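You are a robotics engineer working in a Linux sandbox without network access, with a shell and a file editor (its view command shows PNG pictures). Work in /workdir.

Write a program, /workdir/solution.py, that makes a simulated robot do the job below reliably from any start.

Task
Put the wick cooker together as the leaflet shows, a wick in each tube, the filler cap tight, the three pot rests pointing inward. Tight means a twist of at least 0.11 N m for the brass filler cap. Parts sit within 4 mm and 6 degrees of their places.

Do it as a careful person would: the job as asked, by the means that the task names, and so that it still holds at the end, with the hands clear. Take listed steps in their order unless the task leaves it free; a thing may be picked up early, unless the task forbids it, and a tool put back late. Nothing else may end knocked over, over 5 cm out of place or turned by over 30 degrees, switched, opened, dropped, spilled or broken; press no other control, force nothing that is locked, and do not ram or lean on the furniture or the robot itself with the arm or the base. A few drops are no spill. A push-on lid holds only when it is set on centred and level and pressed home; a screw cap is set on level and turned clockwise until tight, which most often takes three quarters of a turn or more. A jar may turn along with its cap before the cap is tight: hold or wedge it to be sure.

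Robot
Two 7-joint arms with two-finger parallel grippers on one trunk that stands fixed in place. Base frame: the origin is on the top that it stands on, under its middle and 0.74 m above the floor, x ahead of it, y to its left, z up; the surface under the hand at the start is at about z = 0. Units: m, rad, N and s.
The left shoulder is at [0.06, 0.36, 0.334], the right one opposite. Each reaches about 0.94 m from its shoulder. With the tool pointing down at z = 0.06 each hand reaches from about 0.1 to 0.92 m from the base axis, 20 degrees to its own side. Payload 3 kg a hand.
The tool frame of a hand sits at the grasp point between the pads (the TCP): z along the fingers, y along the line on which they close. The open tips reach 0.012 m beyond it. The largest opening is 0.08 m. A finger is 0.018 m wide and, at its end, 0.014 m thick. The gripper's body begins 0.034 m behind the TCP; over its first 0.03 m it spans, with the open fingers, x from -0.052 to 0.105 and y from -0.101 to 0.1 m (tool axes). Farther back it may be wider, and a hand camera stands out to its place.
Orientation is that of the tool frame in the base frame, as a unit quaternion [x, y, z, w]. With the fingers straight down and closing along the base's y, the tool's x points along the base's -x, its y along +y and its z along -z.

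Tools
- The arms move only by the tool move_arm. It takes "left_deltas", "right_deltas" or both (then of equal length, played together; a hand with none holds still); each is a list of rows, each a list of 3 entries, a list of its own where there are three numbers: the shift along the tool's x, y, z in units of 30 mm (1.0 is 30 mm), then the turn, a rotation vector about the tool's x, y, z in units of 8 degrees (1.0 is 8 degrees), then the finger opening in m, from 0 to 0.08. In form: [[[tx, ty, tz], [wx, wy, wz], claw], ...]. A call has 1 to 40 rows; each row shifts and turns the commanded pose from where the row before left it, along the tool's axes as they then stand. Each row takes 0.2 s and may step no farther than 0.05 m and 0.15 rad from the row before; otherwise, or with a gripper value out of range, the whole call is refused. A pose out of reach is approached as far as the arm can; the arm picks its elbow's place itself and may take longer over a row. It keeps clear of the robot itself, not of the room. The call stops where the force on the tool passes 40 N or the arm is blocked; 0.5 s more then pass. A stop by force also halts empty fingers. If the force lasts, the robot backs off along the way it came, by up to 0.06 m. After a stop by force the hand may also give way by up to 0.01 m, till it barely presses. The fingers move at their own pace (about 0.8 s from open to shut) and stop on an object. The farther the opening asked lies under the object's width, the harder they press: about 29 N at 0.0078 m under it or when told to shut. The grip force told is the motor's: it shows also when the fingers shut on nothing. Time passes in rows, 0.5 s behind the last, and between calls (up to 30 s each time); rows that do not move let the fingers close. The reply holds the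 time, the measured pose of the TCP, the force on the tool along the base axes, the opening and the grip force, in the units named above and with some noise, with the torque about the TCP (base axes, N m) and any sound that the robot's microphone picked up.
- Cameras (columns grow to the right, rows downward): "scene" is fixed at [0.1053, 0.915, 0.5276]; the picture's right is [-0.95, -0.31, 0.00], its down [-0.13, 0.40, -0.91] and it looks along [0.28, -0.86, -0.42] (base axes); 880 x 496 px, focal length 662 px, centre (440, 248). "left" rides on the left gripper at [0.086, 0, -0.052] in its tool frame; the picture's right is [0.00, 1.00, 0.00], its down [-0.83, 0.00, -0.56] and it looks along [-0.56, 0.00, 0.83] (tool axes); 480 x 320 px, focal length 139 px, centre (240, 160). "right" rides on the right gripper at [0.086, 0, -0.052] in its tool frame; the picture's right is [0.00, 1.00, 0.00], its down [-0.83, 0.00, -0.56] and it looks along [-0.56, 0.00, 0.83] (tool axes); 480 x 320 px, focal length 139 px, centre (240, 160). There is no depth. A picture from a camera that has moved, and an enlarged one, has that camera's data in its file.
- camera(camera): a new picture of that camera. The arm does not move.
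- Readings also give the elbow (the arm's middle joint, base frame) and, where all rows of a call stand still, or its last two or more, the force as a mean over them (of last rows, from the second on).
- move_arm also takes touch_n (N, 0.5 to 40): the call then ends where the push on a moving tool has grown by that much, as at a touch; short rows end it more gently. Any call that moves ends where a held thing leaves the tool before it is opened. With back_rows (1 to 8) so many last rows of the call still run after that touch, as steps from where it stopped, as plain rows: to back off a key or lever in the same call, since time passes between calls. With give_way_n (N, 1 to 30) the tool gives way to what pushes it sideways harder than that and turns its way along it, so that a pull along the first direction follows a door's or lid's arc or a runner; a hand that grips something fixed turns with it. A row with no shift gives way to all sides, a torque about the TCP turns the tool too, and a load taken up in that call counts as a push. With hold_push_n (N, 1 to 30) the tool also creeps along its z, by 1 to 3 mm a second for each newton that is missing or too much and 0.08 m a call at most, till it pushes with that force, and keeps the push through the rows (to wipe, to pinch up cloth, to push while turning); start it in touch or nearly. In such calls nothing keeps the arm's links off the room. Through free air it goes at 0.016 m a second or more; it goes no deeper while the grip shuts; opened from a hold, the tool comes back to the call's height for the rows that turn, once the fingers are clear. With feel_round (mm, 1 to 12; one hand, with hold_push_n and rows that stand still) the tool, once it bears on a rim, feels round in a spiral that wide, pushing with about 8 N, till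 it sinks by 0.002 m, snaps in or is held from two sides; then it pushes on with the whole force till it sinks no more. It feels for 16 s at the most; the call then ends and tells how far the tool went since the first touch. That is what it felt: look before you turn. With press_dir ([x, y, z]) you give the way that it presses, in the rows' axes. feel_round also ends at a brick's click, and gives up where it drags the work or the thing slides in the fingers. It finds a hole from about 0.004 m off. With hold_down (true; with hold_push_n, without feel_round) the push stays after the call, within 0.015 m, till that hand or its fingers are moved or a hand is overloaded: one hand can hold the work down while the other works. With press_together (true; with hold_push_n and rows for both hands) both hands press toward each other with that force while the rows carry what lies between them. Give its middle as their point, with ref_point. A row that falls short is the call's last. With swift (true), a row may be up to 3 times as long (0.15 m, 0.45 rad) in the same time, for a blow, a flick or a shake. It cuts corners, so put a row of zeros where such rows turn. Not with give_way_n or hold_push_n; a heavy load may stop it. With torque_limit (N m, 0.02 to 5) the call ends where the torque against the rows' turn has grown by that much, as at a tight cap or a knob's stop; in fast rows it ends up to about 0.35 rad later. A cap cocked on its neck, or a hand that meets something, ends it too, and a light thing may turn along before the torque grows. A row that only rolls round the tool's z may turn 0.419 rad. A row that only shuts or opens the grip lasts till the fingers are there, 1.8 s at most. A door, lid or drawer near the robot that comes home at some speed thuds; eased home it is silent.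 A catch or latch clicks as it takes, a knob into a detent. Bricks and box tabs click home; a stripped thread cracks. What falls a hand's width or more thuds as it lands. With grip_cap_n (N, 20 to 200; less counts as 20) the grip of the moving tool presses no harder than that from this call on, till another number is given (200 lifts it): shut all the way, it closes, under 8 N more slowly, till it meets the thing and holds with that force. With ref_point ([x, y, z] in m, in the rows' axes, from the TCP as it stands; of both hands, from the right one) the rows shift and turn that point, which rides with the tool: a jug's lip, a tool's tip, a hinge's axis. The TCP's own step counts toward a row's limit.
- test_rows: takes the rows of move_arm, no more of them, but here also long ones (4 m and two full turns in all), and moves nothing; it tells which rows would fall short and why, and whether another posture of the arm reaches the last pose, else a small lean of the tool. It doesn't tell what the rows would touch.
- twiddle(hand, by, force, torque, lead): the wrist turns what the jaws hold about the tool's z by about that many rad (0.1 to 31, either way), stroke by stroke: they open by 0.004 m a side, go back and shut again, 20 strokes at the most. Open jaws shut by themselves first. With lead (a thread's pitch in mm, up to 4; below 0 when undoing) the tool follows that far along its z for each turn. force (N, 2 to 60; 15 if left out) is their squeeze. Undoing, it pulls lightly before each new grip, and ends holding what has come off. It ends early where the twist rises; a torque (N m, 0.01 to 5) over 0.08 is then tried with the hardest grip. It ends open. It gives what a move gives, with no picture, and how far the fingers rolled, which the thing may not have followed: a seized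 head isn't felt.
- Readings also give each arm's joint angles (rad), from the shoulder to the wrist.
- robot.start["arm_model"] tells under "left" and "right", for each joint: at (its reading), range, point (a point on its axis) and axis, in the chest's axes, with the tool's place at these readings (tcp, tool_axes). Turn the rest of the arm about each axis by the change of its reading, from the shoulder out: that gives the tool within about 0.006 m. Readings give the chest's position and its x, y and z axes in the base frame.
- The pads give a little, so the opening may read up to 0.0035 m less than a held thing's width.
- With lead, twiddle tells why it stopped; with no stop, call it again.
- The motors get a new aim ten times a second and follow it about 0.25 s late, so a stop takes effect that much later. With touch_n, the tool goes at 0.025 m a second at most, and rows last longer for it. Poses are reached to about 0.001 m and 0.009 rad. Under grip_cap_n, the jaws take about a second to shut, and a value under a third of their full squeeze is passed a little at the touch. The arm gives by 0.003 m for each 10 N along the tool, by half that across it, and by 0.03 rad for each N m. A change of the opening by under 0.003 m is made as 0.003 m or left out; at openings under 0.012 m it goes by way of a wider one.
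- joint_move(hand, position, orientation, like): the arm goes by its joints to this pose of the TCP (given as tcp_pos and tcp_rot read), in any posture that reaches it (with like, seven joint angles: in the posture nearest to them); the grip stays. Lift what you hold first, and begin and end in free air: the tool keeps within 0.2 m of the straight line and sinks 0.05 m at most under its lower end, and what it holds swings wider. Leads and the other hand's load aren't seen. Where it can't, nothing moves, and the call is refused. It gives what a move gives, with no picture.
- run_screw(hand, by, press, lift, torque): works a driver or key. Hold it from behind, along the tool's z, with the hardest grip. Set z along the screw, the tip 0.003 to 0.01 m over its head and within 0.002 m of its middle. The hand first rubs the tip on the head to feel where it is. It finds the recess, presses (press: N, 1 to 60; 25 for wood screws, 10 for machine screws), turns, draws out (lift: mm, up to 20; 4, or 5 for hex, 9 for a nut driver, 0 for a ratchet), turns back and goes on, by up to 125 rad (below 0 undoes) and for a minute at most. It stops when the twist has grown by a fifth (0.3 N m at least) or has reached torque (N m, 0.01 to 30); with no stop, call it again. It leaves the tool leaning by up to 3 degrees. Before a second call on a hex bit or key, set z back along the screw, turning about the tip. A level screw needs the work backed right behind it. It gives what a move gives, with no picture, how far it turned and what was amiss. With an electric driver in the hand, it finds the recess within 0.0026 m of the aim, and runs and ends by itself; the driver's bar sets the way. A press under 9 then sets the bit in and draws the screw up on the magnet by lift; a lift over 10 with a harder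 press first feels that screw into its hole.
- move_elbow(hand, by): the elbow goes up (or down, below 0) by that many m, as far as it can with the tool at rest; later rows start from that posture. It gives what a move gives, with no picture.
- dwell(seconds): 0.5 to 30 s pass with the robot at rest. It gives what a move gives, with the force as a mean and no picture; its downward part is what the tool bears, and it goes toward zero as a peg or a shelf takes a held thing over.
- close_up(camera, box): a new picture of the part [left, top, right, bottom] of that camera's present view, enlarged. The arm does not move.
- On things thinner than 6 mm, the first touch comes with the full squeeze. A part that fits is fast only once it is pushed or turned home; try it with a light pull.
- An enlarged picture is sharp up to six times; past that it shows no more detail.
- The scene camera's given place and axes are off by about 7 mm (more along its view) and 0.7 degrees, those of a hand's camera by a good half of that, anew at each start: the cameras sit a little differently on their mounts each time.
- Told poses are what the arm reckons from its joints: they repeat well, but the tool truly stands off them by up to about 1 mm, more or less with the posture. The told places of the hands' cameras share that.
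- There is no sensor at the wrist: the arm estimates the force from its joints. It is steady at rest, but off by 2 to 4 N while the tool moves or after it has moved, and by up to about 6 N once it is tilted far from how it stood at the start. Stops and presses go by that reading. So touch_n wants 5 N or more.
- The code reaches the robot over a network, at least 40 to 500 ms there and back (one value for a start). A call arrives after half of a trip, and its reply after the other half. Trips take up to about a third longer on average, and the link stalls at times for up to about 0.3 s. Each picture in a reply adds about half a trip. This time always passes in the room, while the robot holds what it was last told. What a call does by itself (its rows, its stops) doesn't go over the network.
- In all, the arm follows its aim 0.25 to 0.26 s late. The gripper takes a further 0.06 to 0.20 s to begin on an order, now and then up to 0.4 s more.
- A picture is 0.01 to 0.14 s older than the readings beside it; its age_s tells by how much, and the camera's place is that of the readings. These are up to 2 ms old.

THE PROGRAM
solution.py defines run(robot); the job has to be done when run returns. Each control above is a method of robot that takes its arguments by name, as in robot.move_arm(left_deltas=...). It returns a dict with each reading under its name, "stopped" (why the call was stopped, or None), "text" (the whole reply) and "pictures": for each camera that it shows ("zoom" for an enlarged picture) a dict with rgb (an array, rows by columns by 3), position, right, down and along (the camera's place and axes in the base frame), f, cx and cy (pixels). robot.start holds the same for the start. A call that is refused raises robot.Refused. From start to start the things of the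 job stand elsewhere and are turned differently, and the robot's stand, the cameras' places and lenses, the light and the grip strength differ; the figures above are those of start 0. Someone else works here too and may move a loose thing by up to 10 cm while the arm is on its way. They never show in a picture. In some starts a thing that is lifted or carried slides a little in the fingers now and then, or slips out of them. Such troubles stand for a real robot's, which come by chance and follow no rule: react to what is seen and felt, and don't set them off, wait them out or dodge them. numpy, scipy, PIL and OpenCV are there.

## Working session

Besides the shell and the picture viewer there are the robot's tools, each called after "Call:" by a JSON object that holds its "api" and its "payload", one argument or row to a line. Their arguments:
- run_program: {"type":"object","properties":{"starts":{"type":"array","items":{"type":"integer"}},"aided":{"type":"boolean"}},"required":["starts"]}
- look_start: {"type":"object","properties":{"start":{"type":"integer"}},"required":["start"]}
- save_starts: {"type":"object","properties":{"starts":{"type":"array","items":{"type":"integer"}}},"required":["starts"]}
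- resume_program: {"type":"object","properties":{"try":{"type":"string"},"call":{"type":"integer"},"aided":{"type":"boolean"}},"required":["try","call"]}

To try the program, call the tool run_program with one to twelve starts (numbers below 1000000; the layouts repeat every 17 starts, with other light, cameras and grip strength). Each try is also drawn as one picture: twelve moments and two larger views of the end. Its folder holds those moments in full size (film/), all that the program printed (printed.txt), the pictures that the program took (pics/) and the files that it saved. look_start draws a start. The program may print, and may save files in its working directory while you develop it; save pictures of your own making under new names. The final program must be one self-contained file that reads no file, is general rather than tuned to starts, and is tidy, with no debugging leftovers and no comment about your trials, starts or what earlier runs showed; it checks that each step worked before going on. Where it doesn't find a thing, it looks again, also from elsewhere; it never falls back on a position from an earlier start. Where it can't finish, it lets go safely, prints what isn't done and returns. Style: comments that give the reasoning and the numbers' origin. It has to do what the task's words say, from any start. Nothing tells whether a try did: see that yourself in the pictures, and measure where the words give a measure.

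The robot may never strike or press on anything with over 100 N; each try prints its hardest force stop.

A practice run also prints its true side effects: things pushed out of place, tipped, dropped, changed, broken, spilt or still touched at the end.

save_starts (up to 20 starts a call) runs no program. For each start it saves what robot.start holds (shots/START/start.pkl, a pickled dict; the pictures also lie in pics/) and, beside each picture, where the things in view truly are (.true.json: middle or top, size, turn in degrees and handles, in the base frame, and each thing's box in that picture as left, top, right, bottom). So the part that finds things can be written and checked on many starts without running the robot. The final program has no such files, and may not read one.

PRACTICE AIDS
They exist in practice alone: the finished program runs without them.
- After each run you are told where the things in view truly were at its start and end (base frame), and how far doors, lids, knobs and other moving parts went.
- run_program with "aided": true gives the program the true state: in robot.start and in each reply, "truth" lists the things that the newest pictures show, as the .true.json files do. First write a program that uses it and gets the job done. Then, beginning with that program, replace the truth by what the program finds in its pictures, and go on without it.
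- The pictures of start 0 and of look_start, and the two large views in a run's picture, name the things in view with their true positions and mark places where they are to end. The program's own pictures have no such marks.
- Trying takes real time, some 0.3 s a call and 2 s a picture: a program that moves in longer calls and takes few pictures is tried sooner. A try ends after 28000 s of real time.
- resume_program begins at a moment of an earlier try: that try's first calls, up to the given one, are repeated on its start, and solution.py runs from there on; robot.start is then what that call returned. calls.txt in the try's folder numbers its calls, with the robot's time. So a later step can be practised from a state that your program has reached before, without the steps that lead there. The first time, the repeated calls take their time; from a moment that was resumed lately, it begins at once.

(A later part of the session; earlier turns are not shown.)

View /workdir/v/sc0.png

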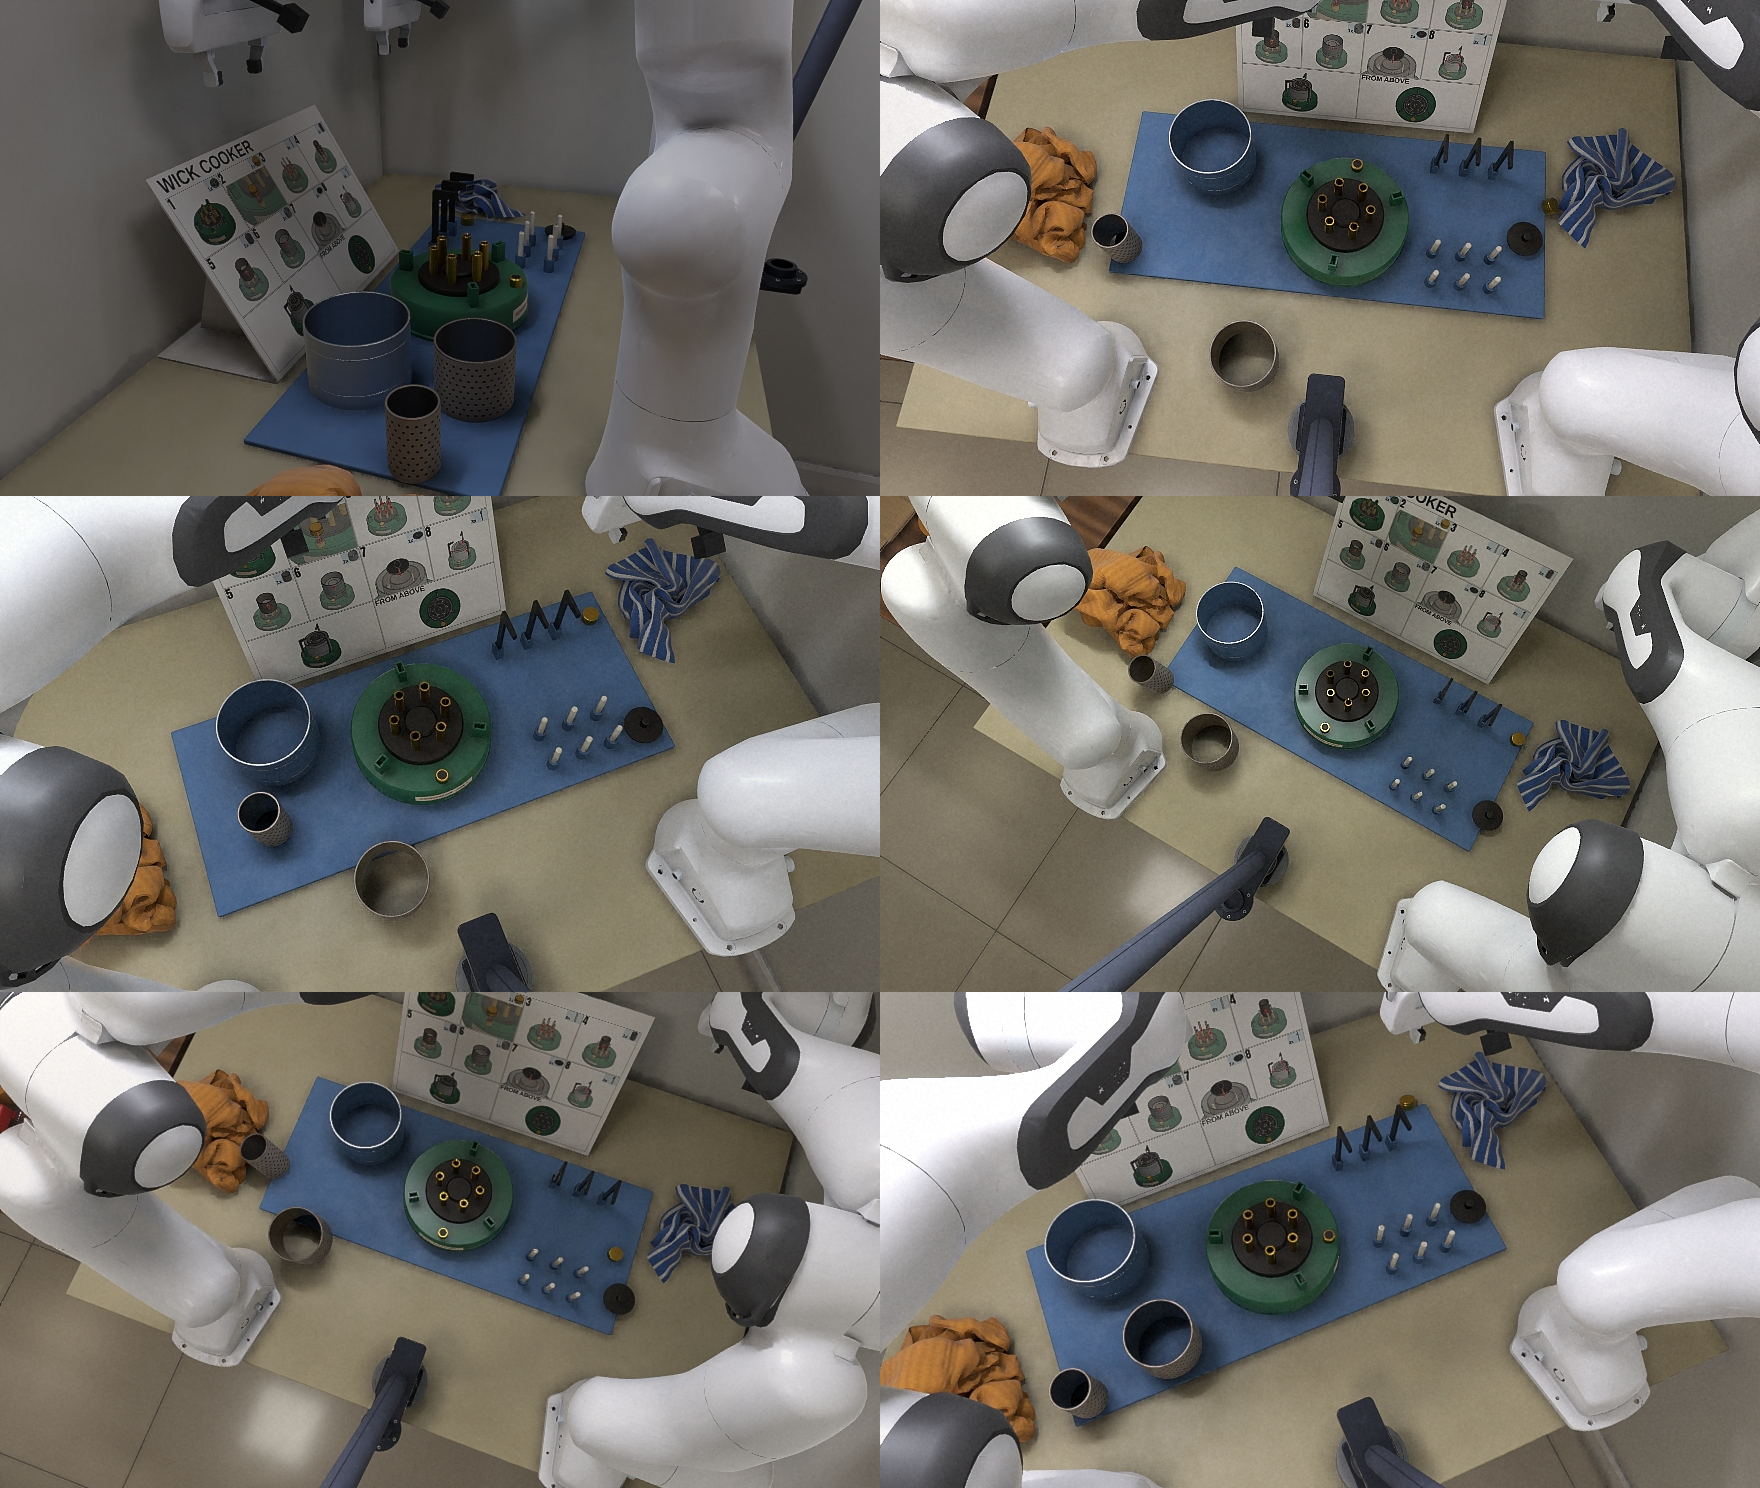

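View /workdir/v/sc1.png

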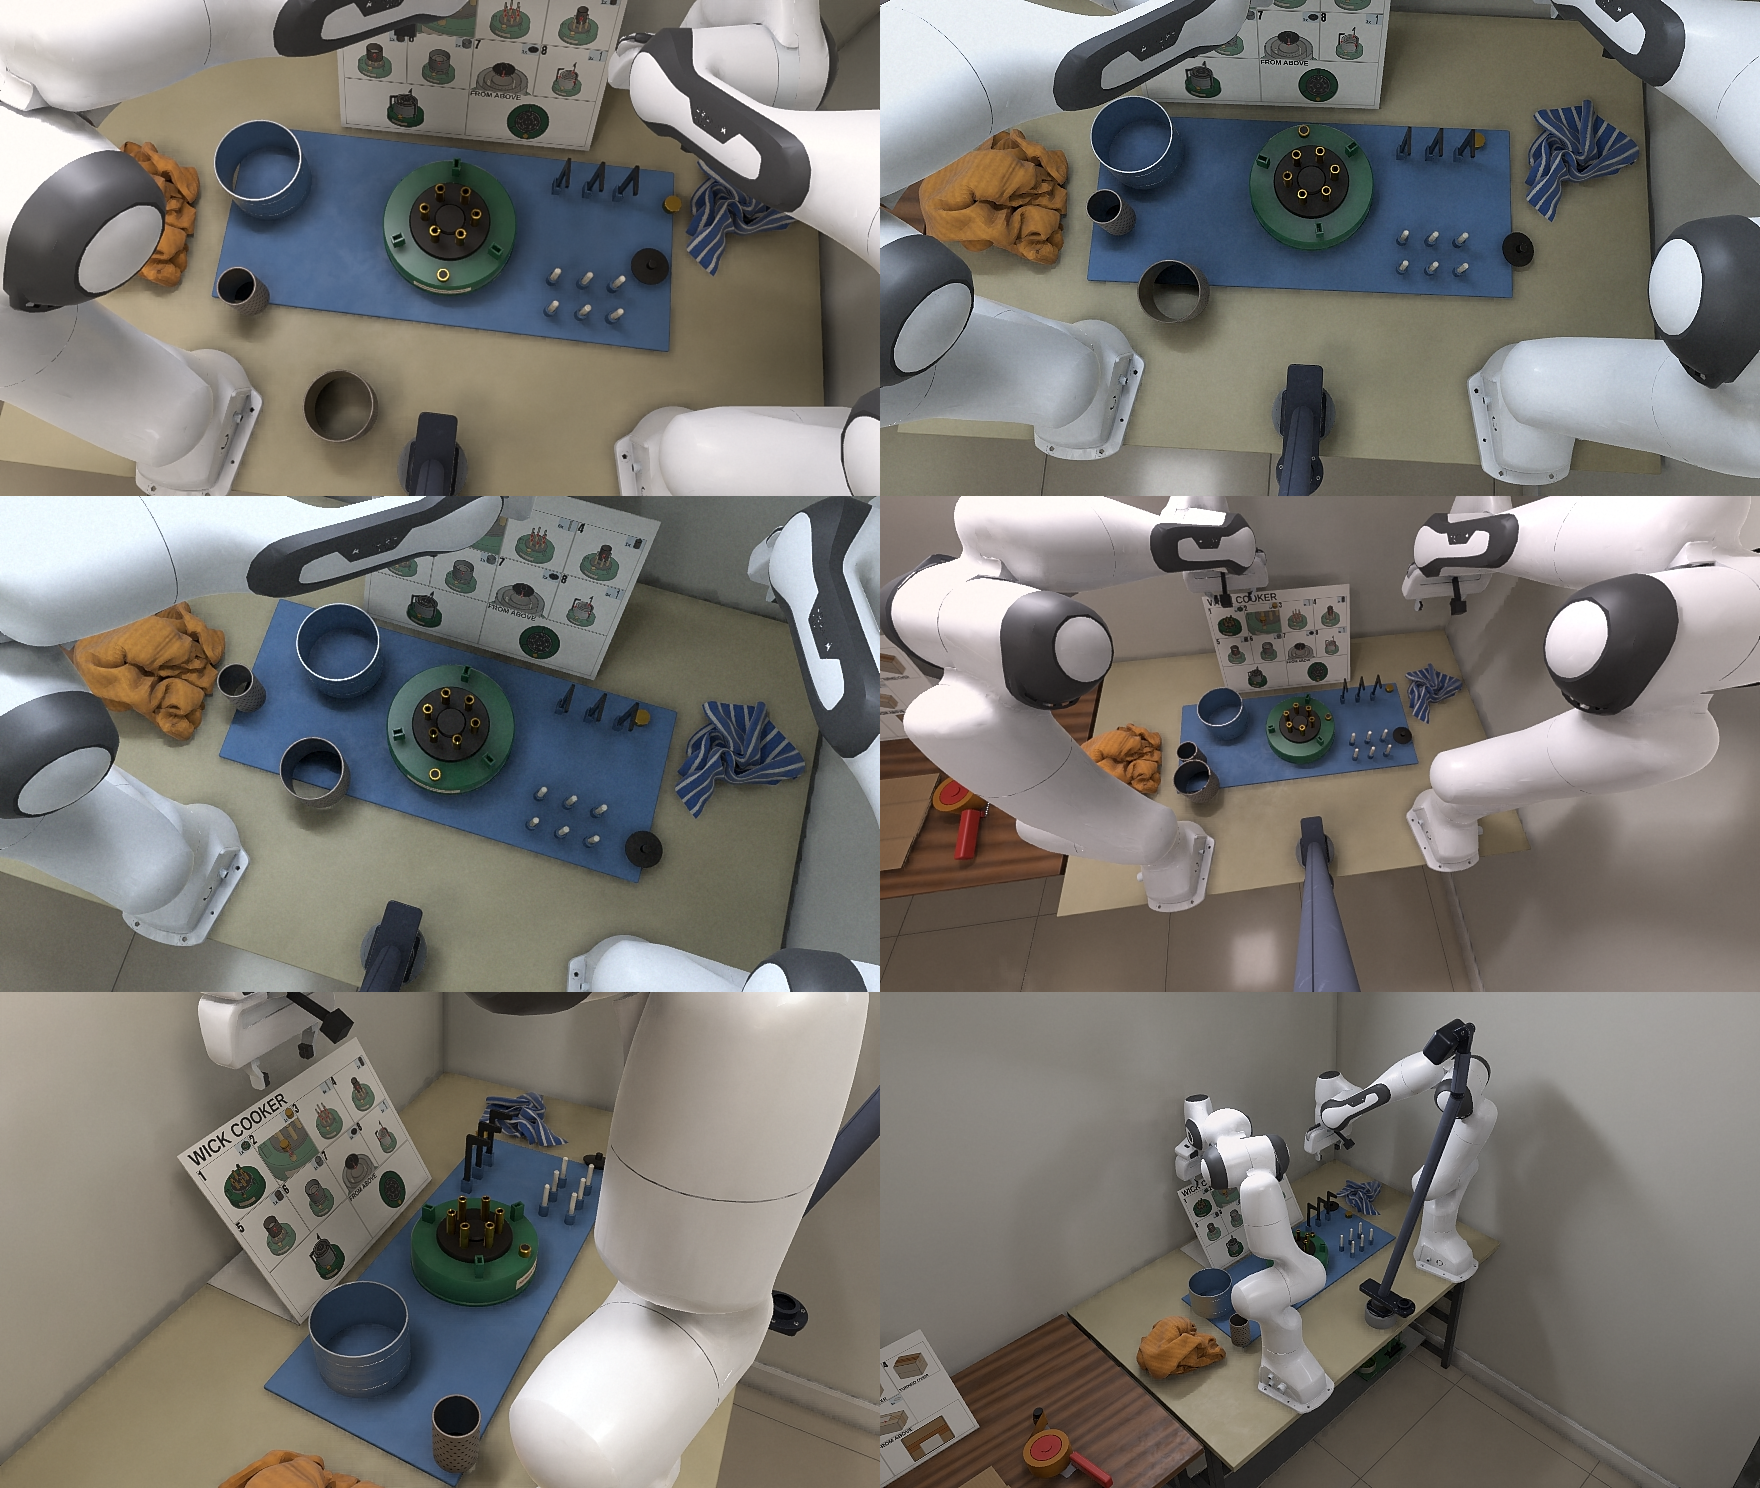

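View /workdir/v/sc2.png

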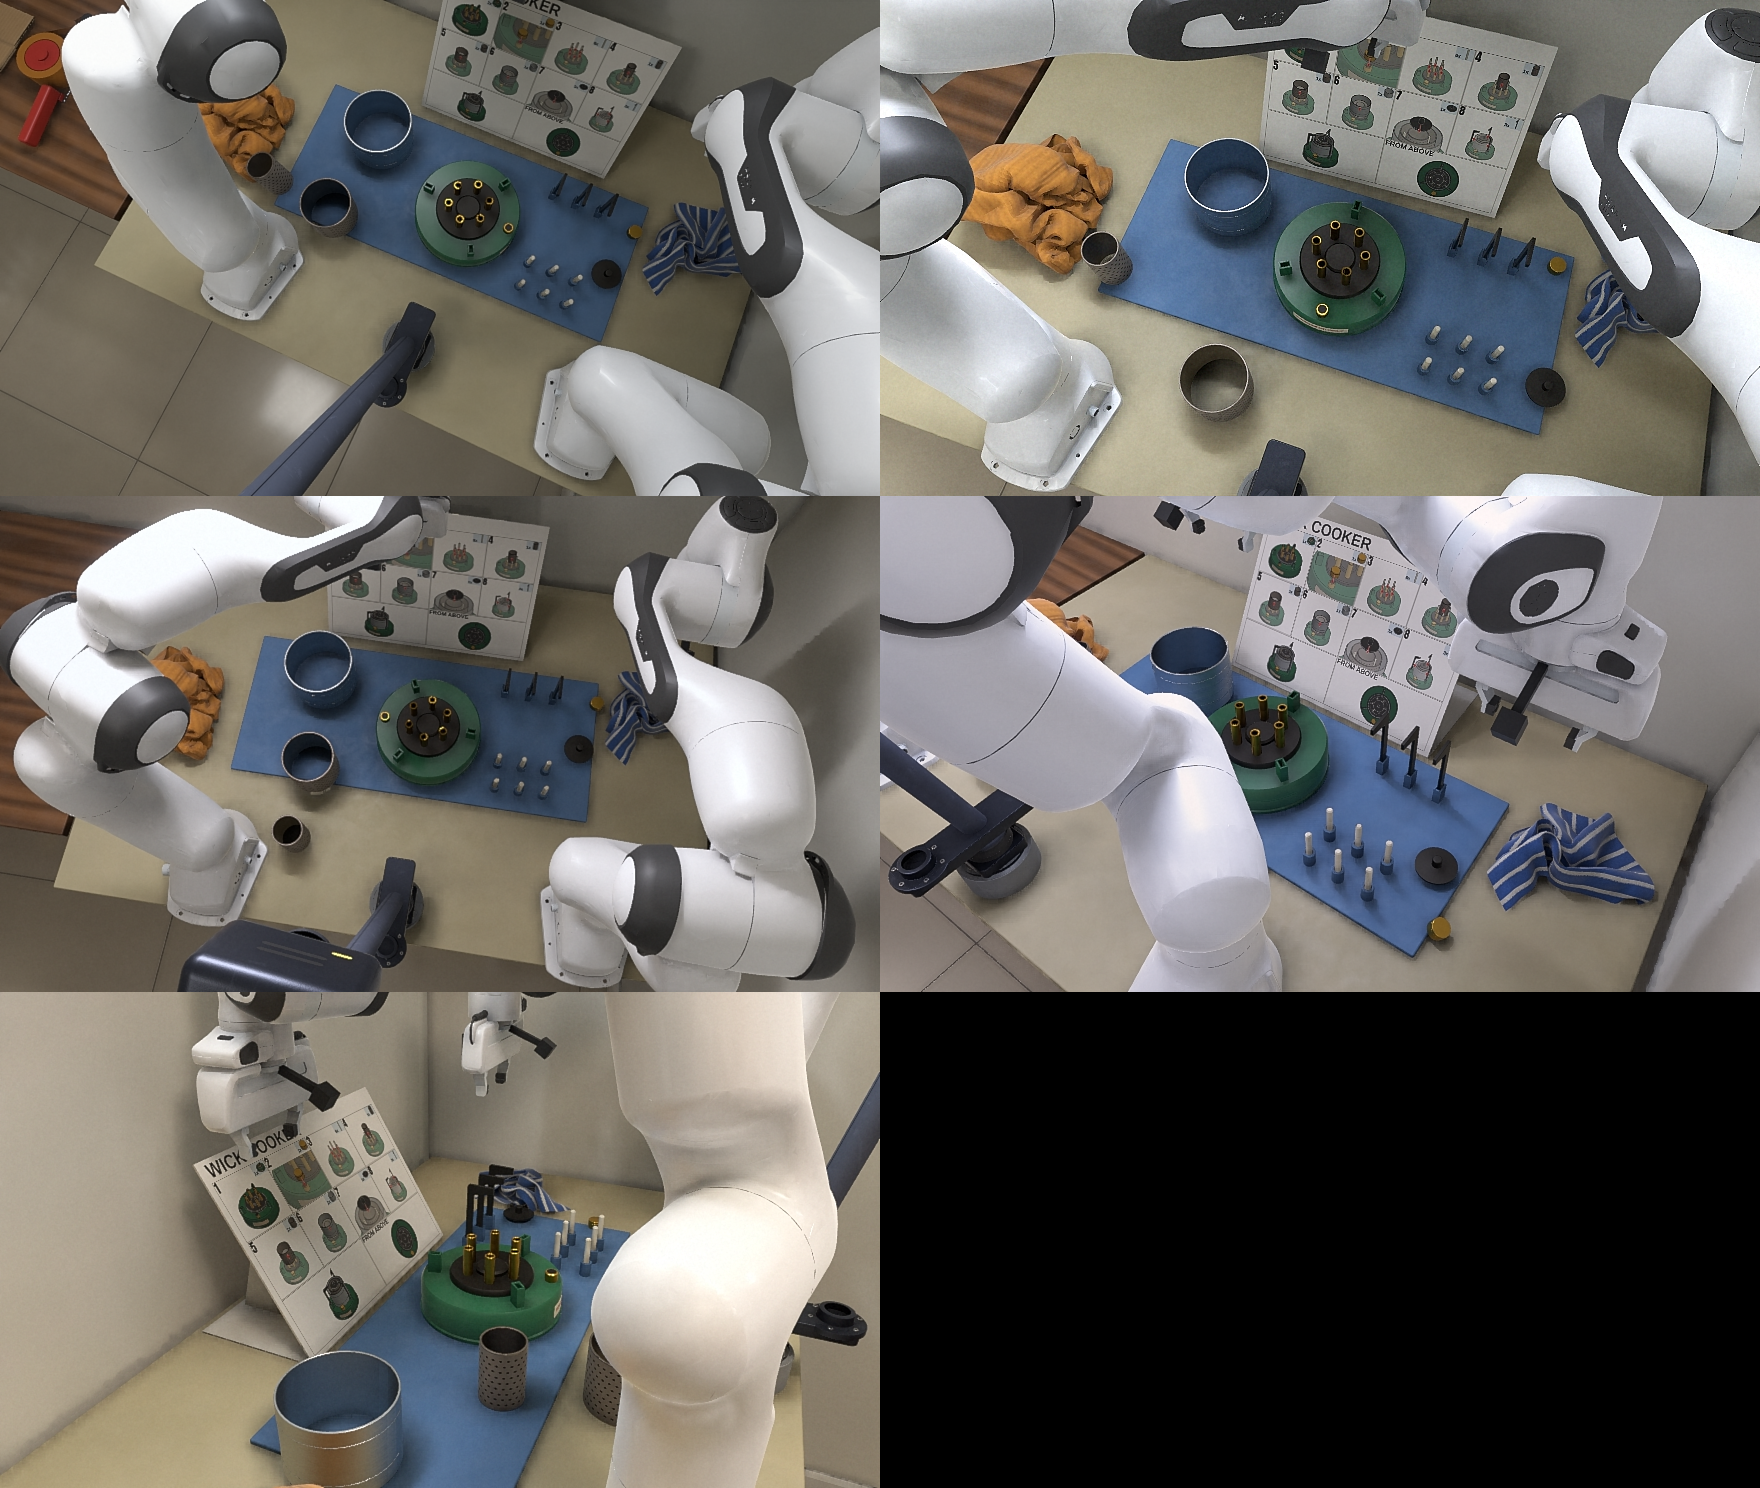

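```bash
cd /workdir; python3 -c "
import json,pickle
for s in range(17):
    st=pickle.load(open(f'shots/{s}/start.pkl','rb'))
    print('== start',s,'L',st['left_tcp_pos'],'R',st['right_tcp_pos'], 'scene',st['pictures']['scene']['position'],st['pictures']['scene']['f'])
    seen={}
    for c in ['scene','left','right']:
        for t in json.load(open(f'shots/{s}/pics/000_{c}.true.json'))['things']:
            seen[(t['name'],tuple(t.get('centre',[])))]=t
    nw=nr=0
    for t in seen.values():
        if 'size' not in t: print('  ??',t); continue
        if t['name']=='cotton wick':
            nw+=1
            if nw>1 and t['tilt']==0: continue
        if t['name']=='iron pot rest':
            nr+=1
            if nr>1 and t['yaw']==0: continue
        if s<6: continue
        print('  ',t['name'],t['centre'],t['yaw'],t['tilt'],t['foot_top_z'], t['size'] if t['name']=='xx' else '')
    print('  wicks',nw,'rests',nr)
" 
```

```text
== start 0 L [0.636, 0.1736, 0.3741] R [0.6085, -0.3092, 0.3429] scene [0.1053 0.915  0.5276] 661.6
  wicks 6 rests 3
== start 1 L [0.5457, 0.1223, 0.303] R [0.5178, -0.3384, 0.377] scene [-0.0266 -0.0064  1.0555] 649.4
  wicks 6 rests 3
== start 2 L [0.5706, 0.0592, 0.3159] R [0.4271, -0.3703, 0.2902] scene [-0.0083  0.0823  0.9852] 677.9
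  wicks 6 rests 3
== start 3 L [0.6026, 0.1351, 0.3419] R [0.5885, -0.365, 0.3076] scene [ 0.0374 -0.1081  1.0889] 543.9
  wicks 6 rests 3
== start 4 L [0.6124, 0.1446, 0.3551] R [0.6945, -0.3603, 0.2405] scene [ 0.0492 -0.0466  1.12  ] 583.8
  wicks 6 rests 3
== start 5 L [0.5035, 0.1311, 0.3582] R [0.4546, -0.2999, 0.3072] scene [-0.0402  0.0977  1.0525] 681.4
  wicks 6 rests 3
== start 6 L [0.586, 0.0902, 0.3047] R [0.4966, -0.2585, 0.272] scene [0.0351 0.0074 1.0641] 681.4
   green fuel tank [0.362, 0.018, 0.062] -90.0 0 [0.008, 0.116] 
   cotton wick [0.252, -0.152, 0.041] -90.0 0 [0.008, 0.074] 
   narrow burner sleeve [0.218, 0.314, 0.051] 25.0 0 [0.008, 0.093] 
   wide burner sleeve [0.069, 0.141, 0.043] -4.0 0 [0.0, 0.085] 
   wind shield [0.414, 0.319, 0.054] 41.0 0 [0.008, 0.1] 
   flame spreader [0.342, -0.304, 0.021] -90.0 0 [0.008, 0.034] 
   iron pot rest [0.438, -0.147, 0.072] 0.0 1 [0.007, 0.136] 
   brass filler cap [0.45, -0.336, 0.016] -32.0 0 [0.008, 0.024] 
   leaflet [0.627, 0.013, 0.133] -89.0 0 [0.0, 0.265] 
  wicks 6 rests 3
== start 7 L [0.5313, 0.1624, 0.3073] R [0.5714, -0.3706, 0.2853] scene [ 0.0586 -0.0107  1.09  ] 653.5
   green fuel tank [0.372, 0.008, 0.062] 102.0 0 [0.008, 0.116] 
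   cotton wick [0.243, -0.15, 0.041] -89.0 0 [0.008, 0.074] 
   narrow burner sleeve [0.305, 0.336, 0.051] 153.0 0 [0.008, 0.093] 
   wide burner sleeve [0.18, 0.219, 0.049] 67.0 7 [-0.002, 0.099] 
   wind shield [0.426, 0.303, 0.054] 94.0 0 [0.008, 0.1] 
   flame spreader [0.288, -0.348, 0.019] 10.0 16 [-0.003, 0.041] 
   iron pot rest [0.429, -0.143, 0.072] 1.0 1 [0.007, 0.136] 
   iron pot rest [0.43, -0.193, 0.072] 1.0 1 [0.007, 0.136] 
   iron pot rest [0.431, -0.243, 0.072] 1.0 1 [0.007, 0.136] 
   brass filler cap [0.478, -0.275, 0.016] 179.0 0 [0.008, 0.024] 
   leaflet [0.625, 0.109, 0.133] -89.0 0 [0.0, 0.265] 
  wicks 6 rests 3
== start 8 L [0.5484, 0.0809, 0.3675] R [0.5467, -0.3721, 0.3764] scene [ 0.0782 -0.0505  1.1231] 681.4
   green fuel tank [0.362, 0.018, 0.062] -90.0 0 [0.008, 0.116] 
   cotton wick [0.252, -0.152, 0.041] -90.0 0 [0.008, 0.074] 
   narrow burner sleeve [0.325, 0.364, 0.051] 81.0 0 [0.008, 0.093] 
   wide burner sleeve [0.226, 0.201, 0.051] -170.0 0 [0.008, 0.093] 
   wind shield [0.432, 0.228, 0.054] -90.0 0 [0.008, 0.1] 
   flame spreader [0.266, -0.335, 0.021] -110.0 0 [0.008, 0.034] 
   iron pot rest [0.438, -0.147, 0.072] 0.0 1 [0.007, 0.136] 
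   brass filler cap [0.479, -0.282, 0.016] 122.0 0 [0.008, 0.024] 
   leaflet [0.622, 0.018, 0.133] -90.0 0 [0.0, 0.265] 
  wicks 6 rests 3
== start 9 L [0.639, 0.1373, 0.2957] R [0.5337, -0.387, 0.3069] scene [-0.0957 -0.0087  0.8842] 309.1
   green fuel tank [0.359, 0.0, 0.062] 8.0 0 [0.008, 0.116] 
   narrow burner sleeve [0.303, 0.321, 0.051] 61.0 0 [0.008, 0.093] 
   wide burner sleeve [0.224, 0.303, 0.051] -174.0 0 [0.008, 0.093] 
   wind shield [0.432, 0.228, 0.054] -90.0 0 [0.008, 0.1] 
   flame spreader [0.306, -0.311, 0.021] -139.0 0 [0.008, 0.034] 
   iron pot rest [0.439, -0.147, 0.072] 0.0 1 [0.007, 0.136] 
   brass filler cap [0.484, -0.311, 0.016] 29.0 0 [0.008, 0.024] 
   leaflet [0.635, 0.022, 0.133] -90.0 0 [0.0, 0.265] 
  ?? {'name': 'blue napkin', 'centre': [0.461, -0.438, 0.018], 'corners': [[0.342, -0.411, 0.001], [0.466, -0.563, 0.001], [0.565, -0.469, 0.023], [0.464, -0.369, 0.008]], 'top_z': 0.058, 'own_corners': [[0.342, -0.411, 0.001], [0.454, -0.382, 0.001], [0.538, -0.38, 0.001], [0.454, -0.553, 0.001]], 'lies_open': 0.26, 'box': [155, 0, 250, 122]}
   blue work board [0.362, 0.018, 0.018] -90.0 0 [0.0, 0.036] 
  wicks 0 rests 3
== start 10 L [0.589, 0.136, 0.3635] R [0.4457, -0.3122, 0.3402] scene [0.0708 0.6832 0.7179] 593.9
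   green fuel tank [0.362, 0.018, 0.062] -90.0 0 [0.008, 0.116] 
   cotton wick [0.252, -0.152, 0.041] -90.0 0 [0.008, 0.074] 
   narrow burner sleeve [0.232, 0.338, 0.051] -7.0 0 [0.008, 0.093] 
   wind shield [0.413, 0.272, 0.054] -114.0 0 [0.008, 0.1] 
   flame spreader [0.262, -0.354, 0.018] -108.0 14 [-0.003, 0.04] 
   iron pot rest [0.438, -0.147, 0.072] 0.0 1 [0.007, 0.136] 
   brass filler cap [0.514, -0.338, 0.013] 168.0 26 [-0.002, 0.028] 
   leaflet [0.633, 0.055, 0.133] -90.0 0 [0.0, 0.265] 
  ?? {'name': 'blue napkin', 'centre': [0.461, -0.438, 0.018], 'corners': [[0.342, -0.411, 0.001], [0.466, -0.563, 0.001], [0.564, -0.469, 0.023], [0.464, -0.369, 0.008]], 'top_z': 0.058, 'own_corners': [[0.342, -0.411, 0.001], [0.454, -0.382, 0.001], [0.538, -0.381, 0.001], [0.454, -0.553, 0.001]], 'lies_open': 0.26, 'box': [149, 59, 218, 148]}
  wicks 6 rests 3
== start 11 L [0.6475, 0.1268, 0.2871] R [0.4682, -0.2583, 0.2892] scene [-0.8958  1.2071  1.5185] 681.4
   green fuel tank [0.368, -0.002, 0.062] 8.0 0 [0.008, 0.116] 
   cotton wick [0.302, -0.152, 0.041] -90.0 0 [0.008, 0.074] 
   narrow burner sleeve [0.238, 0.364, 0.051] 87.0 0 [0.008, 0.093] 
   wind shield [0.419, 0.324, 0.054] -92.0 0 [0.008, 0.1] 
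   flame spreader [0.497, -0.309, 0.021] 16.0 0 [0.008, 0.034] 
   iron pot rest [0.438, -0.147, 0.072] 0.0 1 [0.007, 0.136] 
   brass filler cap [0.414, -0.314, 0.016] 14.0 0 [0.008, 0.024] 
   leaflet [0.622, 0.018, 0.133] -90.0 0 [0.0, 0.265] 
  ?? {'name': 'blue napkin', 'centre': [0.461, -0.438, 0.018], 'corners': [[0.342, -0.411, 0.001], [0.466, -0.563, 0.001], [0.564, -0.469, 0.023], [0.464, -0.369, 0.008]], 'top_z': 0.058, 'own_corners': [[0.342, -0.411, 0.001], [0.454, -0.382, 0.001], [0.538, -0.381, 0.001], [0.454, -0.553, 0.001]], 'lies_open': 0.26, 'box': [110, 40, 194, 149]}
   blue work board [0.362, 0.018, 0.018] -90.0 0 [0.0, 0.036] 
  wicks 3 rests 3
== start 12 L [0.6151, 0.0437, 0.3163] R [0.434, -0.3536, 0.3356] scene [-2.0000e-04 -6.6700e-02  1.0393e+00] 519.0
   green fuel tank [0.285, 0.003, 0.062] -3.0 0 [0.008, 0.116] 
   cotton wick [0.196, -0.15, 0.041] -89.0 0 [0.008, 0.074] 
   narrow burner sleeve [0.194, 0.398, 0.048] 92.0 12 [0.0, 0.096] 
   wide burner sleeve [0.178, 0.254, 0.051] 15.0 0 [0.008, 0.093] 
   wind shield [0.368, 0.234, 0.054] -89.0 0 [0.008, 0.1] 
   flame spreader [0.289, -0.3, 0.021] -89.0 0 [0.008, 0.034] 
   iron pot rest [0.382, -0.141, 0.072] 1.0 1 [0.007, 0.136] 
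   iron pot rest [0.383, -0.191, 0.072] 1.0 1 [0.007, 0.136] 
   iron pot rest [0.384, -0.241, 0.072] 1.0 1 [0.007, 0.136] 
   brass filler cap [0.393, -0.322, 0.016] 9.0 0 [0.008, 0.024] 
   leaflet [0.574, -0.016, 0.133] -89.0 0 [0.0, 0.265] 
  wicks 6 rests 3
== start 13 L [0.5356, 0.0841, 0.3588] R [0.4482, -0.287, 0.3209] scene [-0.0227 -0.0769  1.0431] 681.4
   green fuel tank [0.362, 0.018, 0.062] -90.0 0 [0.008, 0.116] 
   cotton wick [0.252, -0.152, 0.041] -90.0 0 [0.008, 0.074] 
   narrow burner sleeve [0.256, 0.366, 0.051] 71.0 0 [0.008, 0.093] 
   wide burner sleeve [0.129, 0.132, 0.043] -102.0 0 [0.0, 0.085] 
   wind shield [0.432, 0.228, 0.054] -90.0 0 [0.008, 0.1] 
   flame spreader [0.282, -0.334, 0.021] -5.0 0 [0.008, 0.034] 
   iron pot rest [0.438, -0.147, 0.072] 0.0 1 [0.007, 0.136] 
   brass filler cap [0.482, -0.314, 0.016] 99.0 0 [0.008, 0.024] 
   leaflet [0.63, 0.012, 0.133] -88.0 0 [0.0, 0.265] 
  wicks 6 rests 3
== start 14 L [0.5531, 0.0944, 0.3725] R [0.4698, -0.3758, 0.3644] scene [-0.1028 -0.0859  1.3515] 681.4
   green fuel tank [0.341, -0.006, 0.062] 177.0 0 [0.008, 0.116] 
   cotton wick [0.252, -0.152, 0.041] -90.0 0 [0.008, 0.074] 
   narrow burner sleeve [0.096, 0.218, 0.043] 5.0 0 [0.0, 0.085] 
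   wide burner sleeve [0.238, 0.209, 0.051] 123.0 0 [0.008, 0.093] 
   wind shield [0.432, 0.228, 0.054] -90.0 0 [0.008, 0.1] 
   flame spreader [0.357, -0.311, 0.021] 17.0 0 [0.008, 0.034] 
   iron pot rest [0.438, -0.147, 0.072] 0.0 1 [0.007, 0.136] 
   brass filler cap [0.461, -0.339, 0.016] -85.0 0 [0.008, 0.024] 
   leaflet [0.634, 0.032, 0.133] -90.0 0 [0.0, 0.265] 
  wicks 6 rests 3
== start 15 L [0.4844, -0.0296, 0.3082] R [0.3801, -0.5592, 0.2993] scene [-0.159  -0.6699  0.7872] 642.9
   green fuel tank [0.362, -0.182, 0.062] -90.0 0 [0.008, 0.116] 
   cotton wick [0.252, -0.352, 0.041] -90.0 0 [0.008, 0.074] 
   narrow burner sleeve [0.324, 0.197, 0.047] 94.0 12 [0.0, 0.095] 
   wind shield [0.432, 0.028, 0.054] -90.0 0 [0.008, 0.1] 
   flame spreader [0.342, -0.504, 0.021] -90.0 0 [0.008, 0.034] 
   iron pot rest [0.439, -0.347, 0.072] 0.0 1 [0.007, 0.136] 
   brass filler cap [0.262, -0.551, 0.013] -86.0 24 [0.0, 0.026] 
   leaflet [0.622, -0.182, 0.133] -90.0 0 [0.0, 0.265] 
  ?? {'name': 'blue napkin', 'centre': [0.461, -0.638, 0.018], 'corners': [[0.342, -0.611, 0.001], [0.466, -0.763, 0.001], [0.565, -0.669, 0.023], [0.464, -0.569, 0.008]], 'top_z': 0.058, 'own_corners': [[0.342, -0.611, 0.001], [0.454, -0.582, 0.001], [0.538, -0.58, 0.001], [0.454, -0.753, 0.001]], 'lies_open': 0.26, 'box': [165, 93, 238, 176]}
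  wicks 6 rests 3
== start 16 L [0.6363, 0.1246, 0.2742] R [0.4764, -0.2926, 0.2704] scene [0.0749 0.8107 0.5519] 666.0
   green fuel tank [0.359, 0.002, 0.062] -75.0 0 [0.008, 0.116] 
   cotton wick [0.252, -0.152, 0.041] -90.0 0 [0.008, 0.074] 
   narrow burner sleeve [0.274, 0.188, 0.051] -45.0 0 [0.008, 0.093] 
   wide burner sleeve [0.135, 0.126, 0.043] 56.0 0 [0.0, 0.085] 
   wind shield [0.401, 0.351, 0.054] 91.0 0 [0.008, 0.1] 
   flame spreader [0.421, -0.313, 0.021] 123.0 0 [0.008, 0.034] 
   iron pot rest [0.438, -0.147, 0.072] 0.0 1 [0.007, 0.136] 
   brass filler cap [0.277, -0.335, 0.016] 81.0 0 [0.008, 0.024] 
   leaflet [0.622, 0.018, 0.133] -90.0 0 [0.0, 0.265] 
  wicks 6 rests 3
```

```bash
cd /workdir; cat > solution.py <<'EOF'
import numpy as np, time, pickle
from scipy.spatial.transform import Rotation as Rot

DOWN = np.diag([-1., 1., -1.])
def yawR(a): return Rot.from_euler('z', a).as_matrix() @ DOWN

class H:
    def __init__(s, robot):
        s.r = robot; s.last = robot.start; s.grip = {'left': .08, 'right': .08}
    def pose(s, h):
        return np.array(s.last[h+'_tcp_pos']), Rot.from_quat(s.last[h+'_tcp_rot']).as_matrix()
    def go(s, h, p, R, **kw):
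        p0, R0 = s.pose(h); p = np.array(p, float)
        rv = Rot.from_matrix(R0.T @ R).as_rotvec()
        n = int(max(1, np.ceil(np.linalg.norm(p-p0)/.04), np.ceil(np.linalg.norm(rv)/.13)))
        rows = []; Rc = R0
        for i in range(n):
            rows.append([list(Rc.T @ (p-p0)/n/.03), list(rv/n/np.radians(8)), s.grip[h]])
            Rc = Rc @ Rot.from_rotvec(rv/n).as_matrix()
        s.last = s.r.move_arm(**{h+'_deltas': rows}, **kw)
        print('go', h, p, '->', s.last[h+'_tcp_pos'], s.last['stopped'], list(s.last['pictures']), s.last['time_s'])
        return s.last

def run(robot):
    h = H(robot)
    r = h.go('left', [0.43, 0.10, 0.35], DOWN)
    print(r['text'])
    r = robot.camera(camera='left'); print(r['text'], r.keys())
    for box in ([120,100,360,260],[120,100,240,180],[240,100,360,180],[120,170,240,250],[240,170,360,250]):
        r = robot.close_up(camera='left', box=box)
        z = r['pictures']['zoom']
        print(r['text'][:200], {k:(v if k!='rgb' else v.shape) for k,v in z.items()})
    for box in ([130,95,410,390],[100,100,140,180], [0,0,880,496]):
        r = robot.close_up(camera='scene', box=box)
        z = r['pictures']['zoom']
        print({k:(v if k!='rgb' else v.shape) for k,v in z.items()})
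EOF
```

```text
(no output)
```

Call:
{"api": "run_program", "payload": {
  "starts": [0],
  "aided": true
}}

```text
start 0: the program ran to its end; ended at 7 s after 10 calls; force stops 0; side effects: none; picture: runs/002_start0/film.png
truly, at the start (base frame, m): green fuel tank middle [0.362, 0.068, 0.062], turned -90.0 degrees; cotton wick middle [0.252, -0.102, 0.041], turned -90.0 degrees; cotton wick middle [0.252, -0.15, 0.041], turned -90.0 degrees; cotton wick middle [0.252, -0.198, 0.041], turned -90.0 degrees; cotton wick middle [0.302, -0.102, 0.041], turned -90.0 degrees; cotton wick middle [0.302, -0.15, 0.041], turned -90.0 degrees; cotton wick middle [0.302, -0.198, 0.041], turned -90.0 degrees; narrow burner sleeve middle [0.311, 0.404, 0.051], turned -13.0 degrees; wide burner sleeve middle [0.281, 0.271, 0.051], turned 110.0 degrees; wind shield middle [0.432, 0.278, 0.054], turned -90.0 degrees; flame spreader middle [0.257, -0.258, 0.021], turned -87.0 degrees; iron pot rest middle [0.438, -0.097, 0.072], turned 0.0 degrees; iron pot rest middle [0.438, -0.147, 0.072], turned 0.0 degrees; iron pot rest middle [0.439, -0.197, 0.072], turned 0.0 degrees; brass filler cap middle [0.443, -0.26, 0.016], turned 75.0 degrees; leaflet middle [0.627, 0.105, 0.133], turned -90.0 degrees
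truly, at the end (base frame, m): green fuel tank middle [0.362, 0.068, 0.062], turned -90.0 degrees; cotton wick middle [0.252, -0.102, 0.041], turned -90.0 degrees; cotton wick middle [0.252, -0.15, 0.041], turned -90.0 degrees; cotton wick middle [0.252, -0.198, 0.041], turned -90.0 degrees; cotton wick middle [0.302, -0.102, 0.041], turned -90.0 degrees; cotton wick middle [0.302, -0.15, 0.041], turned -90.0 degrees; cotton wick middle [0.302, -0.198, 0.041], turned -90.0 degrees; narrow burner sleeve middle [0.311, 0.404, 0.051], turned -13.0 degrees; wide burner sleeve middle [0.281, 0.271, 0.051], turned 110.0 degrees; wind shield middle [0.432, 0.278, 0.054], turned -90.0 degrees; flame spreader middle [0.257, -0.258, 0.021], turned -87.0 degrees; iron pot rest middle [0.438, -0.097, 0.072], turned 0.0 degrees; iron pot rest middle [0.438, -0.147, 0.072], turned 0.0 degrees; iron pot rest middle [0.439, -0.197, 0.072], turned 0.0 degrees; brass filler cap middle [0.443, -0.26, 0.016], turned 75.0 degrees; leaflet middle [0.627, 0.105, 0.133], turned -90.0 degrees
]
chest axes: [[1.0, 0.0, 0.0], [0.0, 1.0, 0.0], [0.0, 0.0, 1.0]]
taken dict_keys(['stopped', 'text', 'taken', 'truth', 'pictures'])
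2.00 times; it has an f, cx and cy of its own {'position': array([0.3437, 0.1012, 0.4021]), 'right': array([ 5.e-04,  1.e+00, -2.e-04]), 'down': array([ 8.266e-01, -2.000e-04,  5.628e-01]), 'along': array([ 5.628e-01, -4.000e-04, -8.266e-01]), 'f': 278.4, 'cx': 240.0, 'cy': 120.0, 'age_s': 0.018, 'rgb': (320, 480, 3)}
4.00 times; it has an f, cx and cy of its own {'position': array([0.3437, 0.1012, 0.4021]), 'right': array([ 5.e-04,  1.e+00, -2.e-04]), 'down': array([ 8.266e-01, -3.000e-04,  5.628e-01]), 'along': array([ 5.628e-01, -4.000e-04, -8.266e-01]), 'f': 556.7, 'cx': 480.0, 'cy': 240.0, 'age_s': 0.045, 'rgb': (320, 480, 3)}
4.00 times; it has an f, cx and cy of its own {'position': array([0.3437, 0.1012, 0.4021]), 'right': array([ 5.e-04,  1.e+00, -2.e-04]), 'down': array([ 8.266e-01, -3.000e-04,  5.628e-01]), 'along': array([ 5.628e-01, -4.000e-04, -8.266e-01]), 'f': 556.7, 'cx': 0.0, 'cy': 240.0, 'age_s': 0.045, 'rgb': (320, 480, 3)}
4.00 times; it has an f, cx and cy of its own {'position': array([0.3437, 0.1012, 0.4021]), 'right': array([ 5.e-04,  1.e+00, -2.e-04]), 'down': array([ 8.266e-01, -3.000e-04,  5.628e-01]), 'along': array([ 5.628e-01, -4.000e-04, -8.266e-01]), 'f': 556.7, 'cx': 480.0, 'cy': -40.0, 'age_s': 0.035, 'rgb': (320, 480, 3)}
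4.00 times; it has an f, cx and cy of its own {'position': array([0.3437, 0.1012, 0.4021]), 'right': array([ 5.e-04,  1.e+00, -2.e-04]), 'down': array([ 8.266e-01, -3.000e-04,  5.628e-01]), 'along': array([ 5.628e-01, -4.000e-04, -8.266e-01]), 'f': 556.7, 'cx': 0.0, 'cy': -40.0, 'age_s': 0.045, 'rgb': (320, 480, 3)}
{'position': array([0.1053, 0.915 , 0.5276]), 'right': array([-0.9497, -0.3132,  0.    ]), 'down': array([-0.1311,  0.3976, -0.9081]), 'along': array([ 0.2844, -0.8624, -0.4187]), 'f': 1112.4, 'cx': 725.8, 'cy': 257.2, 'age_s': 0.092, 'rgb': (496, 880, 3)}
{'position': array([0.1053, 0.915 , 0.5276]), 'right': array([-0.9497, -0.3132,  0.    ]), 'down': array([-0.1311,  0.3976, -0.9081]), 'along': array([ 0.2844, -0.8624, -0.4187]), 'f': 4102.1, 'cx': 2424.0, 'cy': 917.6, 'age_s': 0.105, 'rgb': (496, 880, 3)}
{'position': array([0.1053, 0.915 , 0.5276]), 'right': array([-0.9497, -0.3132,  0.    ]), 'down': array([-0.1311,  0.3976, -0.9081]), 'along': array([ 0.2844, -0.8624, -0.4187]), 'f': 661.6, 'cx': 440.0, 'cy': 248.0, 'age_s': 0.086, 'rgb': (496, 880, 3)}
```

```bash
cd /workdir; ls -R runs/002_start0; cat runs/002_start0/printed.txt | head -50; cat runs/002_start0/calls.txt
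```

```text
runs/002_start0:
calls.txt
film
film.png
pics
printed.txt
solution.py

runs/002_start0/film:
00_0s.png
01_0s.png
02_0s.png
03_5s.png
04_5s.png
05_5s.png
06_5s.png
07_5s.png
08_5s.png
09_7s.png
10_7s.png
11_7s.png

runs/002_start0/pics:
000_left.json
000_left.png
000_right.json
000_right.png
000_scene.json
000_scene.png
002_left.json
002_left.png
003_zoom.json
003_zoom.png
004_zoom.json
004_zoom.png
005_zoom.json
005_zoom.png
006_zoom.json
006_zoom.png
007_zoom.json
007_zoom.png
008_zoom.json
008_zoom.png
010_zoom.json
010_zoom.png
011_zoom.json
011_zoom.png
go left [0.43 0.1  0.35] -> [0.4297, 0.1004, 0.35] None [] 1.9
time_s: 1.9
left_tcp_pos: [0.4297, 0.1004, 0.35]
left_tcp_rot: [-0.001, 1.0, 0.0, 0.002]
left_contact_force: [-0.2, -0.8, -2.3]
left_ft_torque: [-0.08, -0.09, -0.05]
left_grip_width: 0.0799
left_gripper_force: 0.0
left_joint angles: [0.368, -0.312, 0.227, 2.353, 0.075, 1.093, 0.553]
left_elbow: [0.0341, 0.35, 0.659]
right_tcp_pos: [0.6085, -0.3093, 0.3429]
right_tcp_rot: [0.0, 1.0, 0.0, 0.0]
right_contact_force: [0.4, -0.5, 0.1]
right_ft_torque: [-0.06, -0.09, -0.02]
right_grip_width: 0.0799
right_gripper_force: 0.0
right_joint angles: [0.082, 0.002, 0.01, 2.037, 0.0, 1.103, 0.091]
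right_elbow: [0.143, -0.3521, 0.6499]
left joints allow a turn about the tool's z of: [4.363, -1.571]
chest position: [-0.0, 0.0, 0.334]
chest axes: [[1.0, 0.0, 0.0], [0.0, 1.0, 0.0], [0.0, 0.0, 1.0]]
taken dict_keys(['stopped', 'text', 'taken', 'truth', 'pictures'])
2.00 times; it has an f, cx and cy of its own {'position': array([0.3437, 0.1012, 0.4021]), 'right': array([ 5.e-04,  1.e+00, -2.e-04]), 'down': array([ 8.266e-01, -2.000e-04,  5.628e-01]), 'along': array([ 5.628e-01, -4.000e-04, -8.266e-01]), 'f': 278.4, 'cx': 240.0, 'cy': 120.0, 'age_s': 0.018, 'rgb': (320, 480, 3)}
4.00 times; it has an f, cx and cy of its own {'position': array([0.3437, 0.1012, 0.4021]), 'right': array([ 5.e-04,  1.e+00, -2.e-04]), 'down': array([ 8.266e-01, -3.000e-04,  5.628e-01]), 'along': array([ 5.628e-01, -4.000e-04, -8.266e-01]), 'f': 556.7, 'cx': 480.0, 'cy': 240.0, 'age_s': 0.045, 'rgb': (320, 480, 3)}
4.00 times; it has an f, cx and cy of its own {'position': array([0.3437, 0.1012, 0.4021]), 'right': array([ 5.e-04,  1.e+00, -2.e-04]), 'down': array([ 8.266e-01, -3.000e-04,  5.628e-01]), 'along': array([ 5.628e-01, -4.000e-04, -8.266e-01]), 'f': 556.7, 'cx': 0.0, 'cy': 240.0, 'age_s': 0.045, 'rgb': (320, 480, 3)}
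4.00 times; it has an f, cx and cy of its own {'position': array([0.3437, 0.1012, 0.4021]), 'right': array([ 5.e-04,  1.e+00, -2.e-04]), 'down': array([ 8.266e-01, -3.000e-04,  5.628e-01]), 'along': array([ 5.628e-01, -4.000e-04, -8.266e-01]), 'f': 556.7, 'cx': 480.0, 'cy': -40.0, 'age_s': 0.035, 'rgb': (320, 480, 3)}
4.00 times; it has an f, cx and cy of its own {'position': array([0.3437, 0.1012, 0.4021]), 'right': array([ 5.e-04,  1.e+00, -2.e-04]), 'down': array([ 8.266e-01, -3.000e-04,  5.628e-01]), 'along': array([ 5.628e-01, -4.000e-04, -8.266e-01]), 'f': 556.7, 'cx': 0.0, 'cy': -40.0, 'age_s': 0.045, 'rgb': (320, 480, 3)}
{'position': array([0.1053, 0.915 , 0.5276]), 'right': array([-0.9497, -0.3132,  0.    ]), 'down': array([-0.1311,  0.3976, -0.9081]), 'along': array([ 0.2844, -0.8624, -0.4187]), 'f': 1112.4, 'cx': 725.8, 'cy': 257.2, 'age_s': 0.092, 'rgb': (496, 880, 3)}
{'position': array([0.1053, 0.915 , 0.5276]), 'right': array([-0.9497, -0.3132,  0.    ]), 'down': array([-0.1311,  0.3976, -0.9081]), 'along': array([ 0.2844, -0.8624, -0.4187]), 'f': 4102.1, 'cx': 2424.0, 'cy': 917.6, 'age_s': 0.105, 'rgb': (496, 880, 3)}
{'position': array([0.1053, 0.915 , 0.5276]), 'right': array([-0.9497, -0.3132,  0.    ]), 'down': array([-0.1311,  0.3976, -0.9081]), 'along': array([ 0.2844, -0.8624, -0.4187]), 'f': 661.6, 'cx': 440.0, 'cy': 248.0, 'age_s': 0.086, 'rgb': (496, 880, 3)}
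1 1.9 s move_arm
2 2.2 s camera
3 2.7 s close_up
4 3.3 s close_up
5 3.9 s close_up
6 4.4 s close_up
7 4.9 s close_up
8 5.4 s close_up
9 5.9 s close_up
10 6.4 s close_up
```

```bash
cd /workdir; cat > mont.py <<'EOF'
import sys
from PIL import Image, ImageDraw
def mont(files, out, cols=2, rot=False, scale=1.0, label=True):
    ims=[Image.open(f).convert('RGB') for f in files]
    if rot: ims=[i.rotate(180) for i in ims]
    ims=[i.resize((int(i.width*scale),int(i.height*scale)),Image.LANCZOS) for i in ims]
    w=max(i.width for i in ims); h=max(i.height for i in ims)
    W=Image.new('RGB',(w*cols,h*((len(ims)+cols-1)//cols)))
    d=ImageDraw.Draw(W)
    for k,i in enumerate(ims):
        W.paste(i,((k%cols)*w,(k//cols)*h))
        if label: d.text(((k%cols)*w+3,(k//cols)*h+3),files[k].split('/')[-1],fill=(255,255,0))
    W.save(out)
if __name__=='__main__':
    out,cols,rot,scale=sys.argv[1],int(sys.argv[2]),int(sys.argv[3]),float(sys.argv[4])
    mont(sys.argv[5:],out,cols,rot,scale)
EOF
P=runs/002_start0/pics; python3 mont.py v/a.png 2 1 1.8 $P/007_zoom.png $P/006_zoom.png $P/005_zoom.png $P/004_zoom.png $P/002_left.png $P/003_zoom.png
```

```text
(no output)
```

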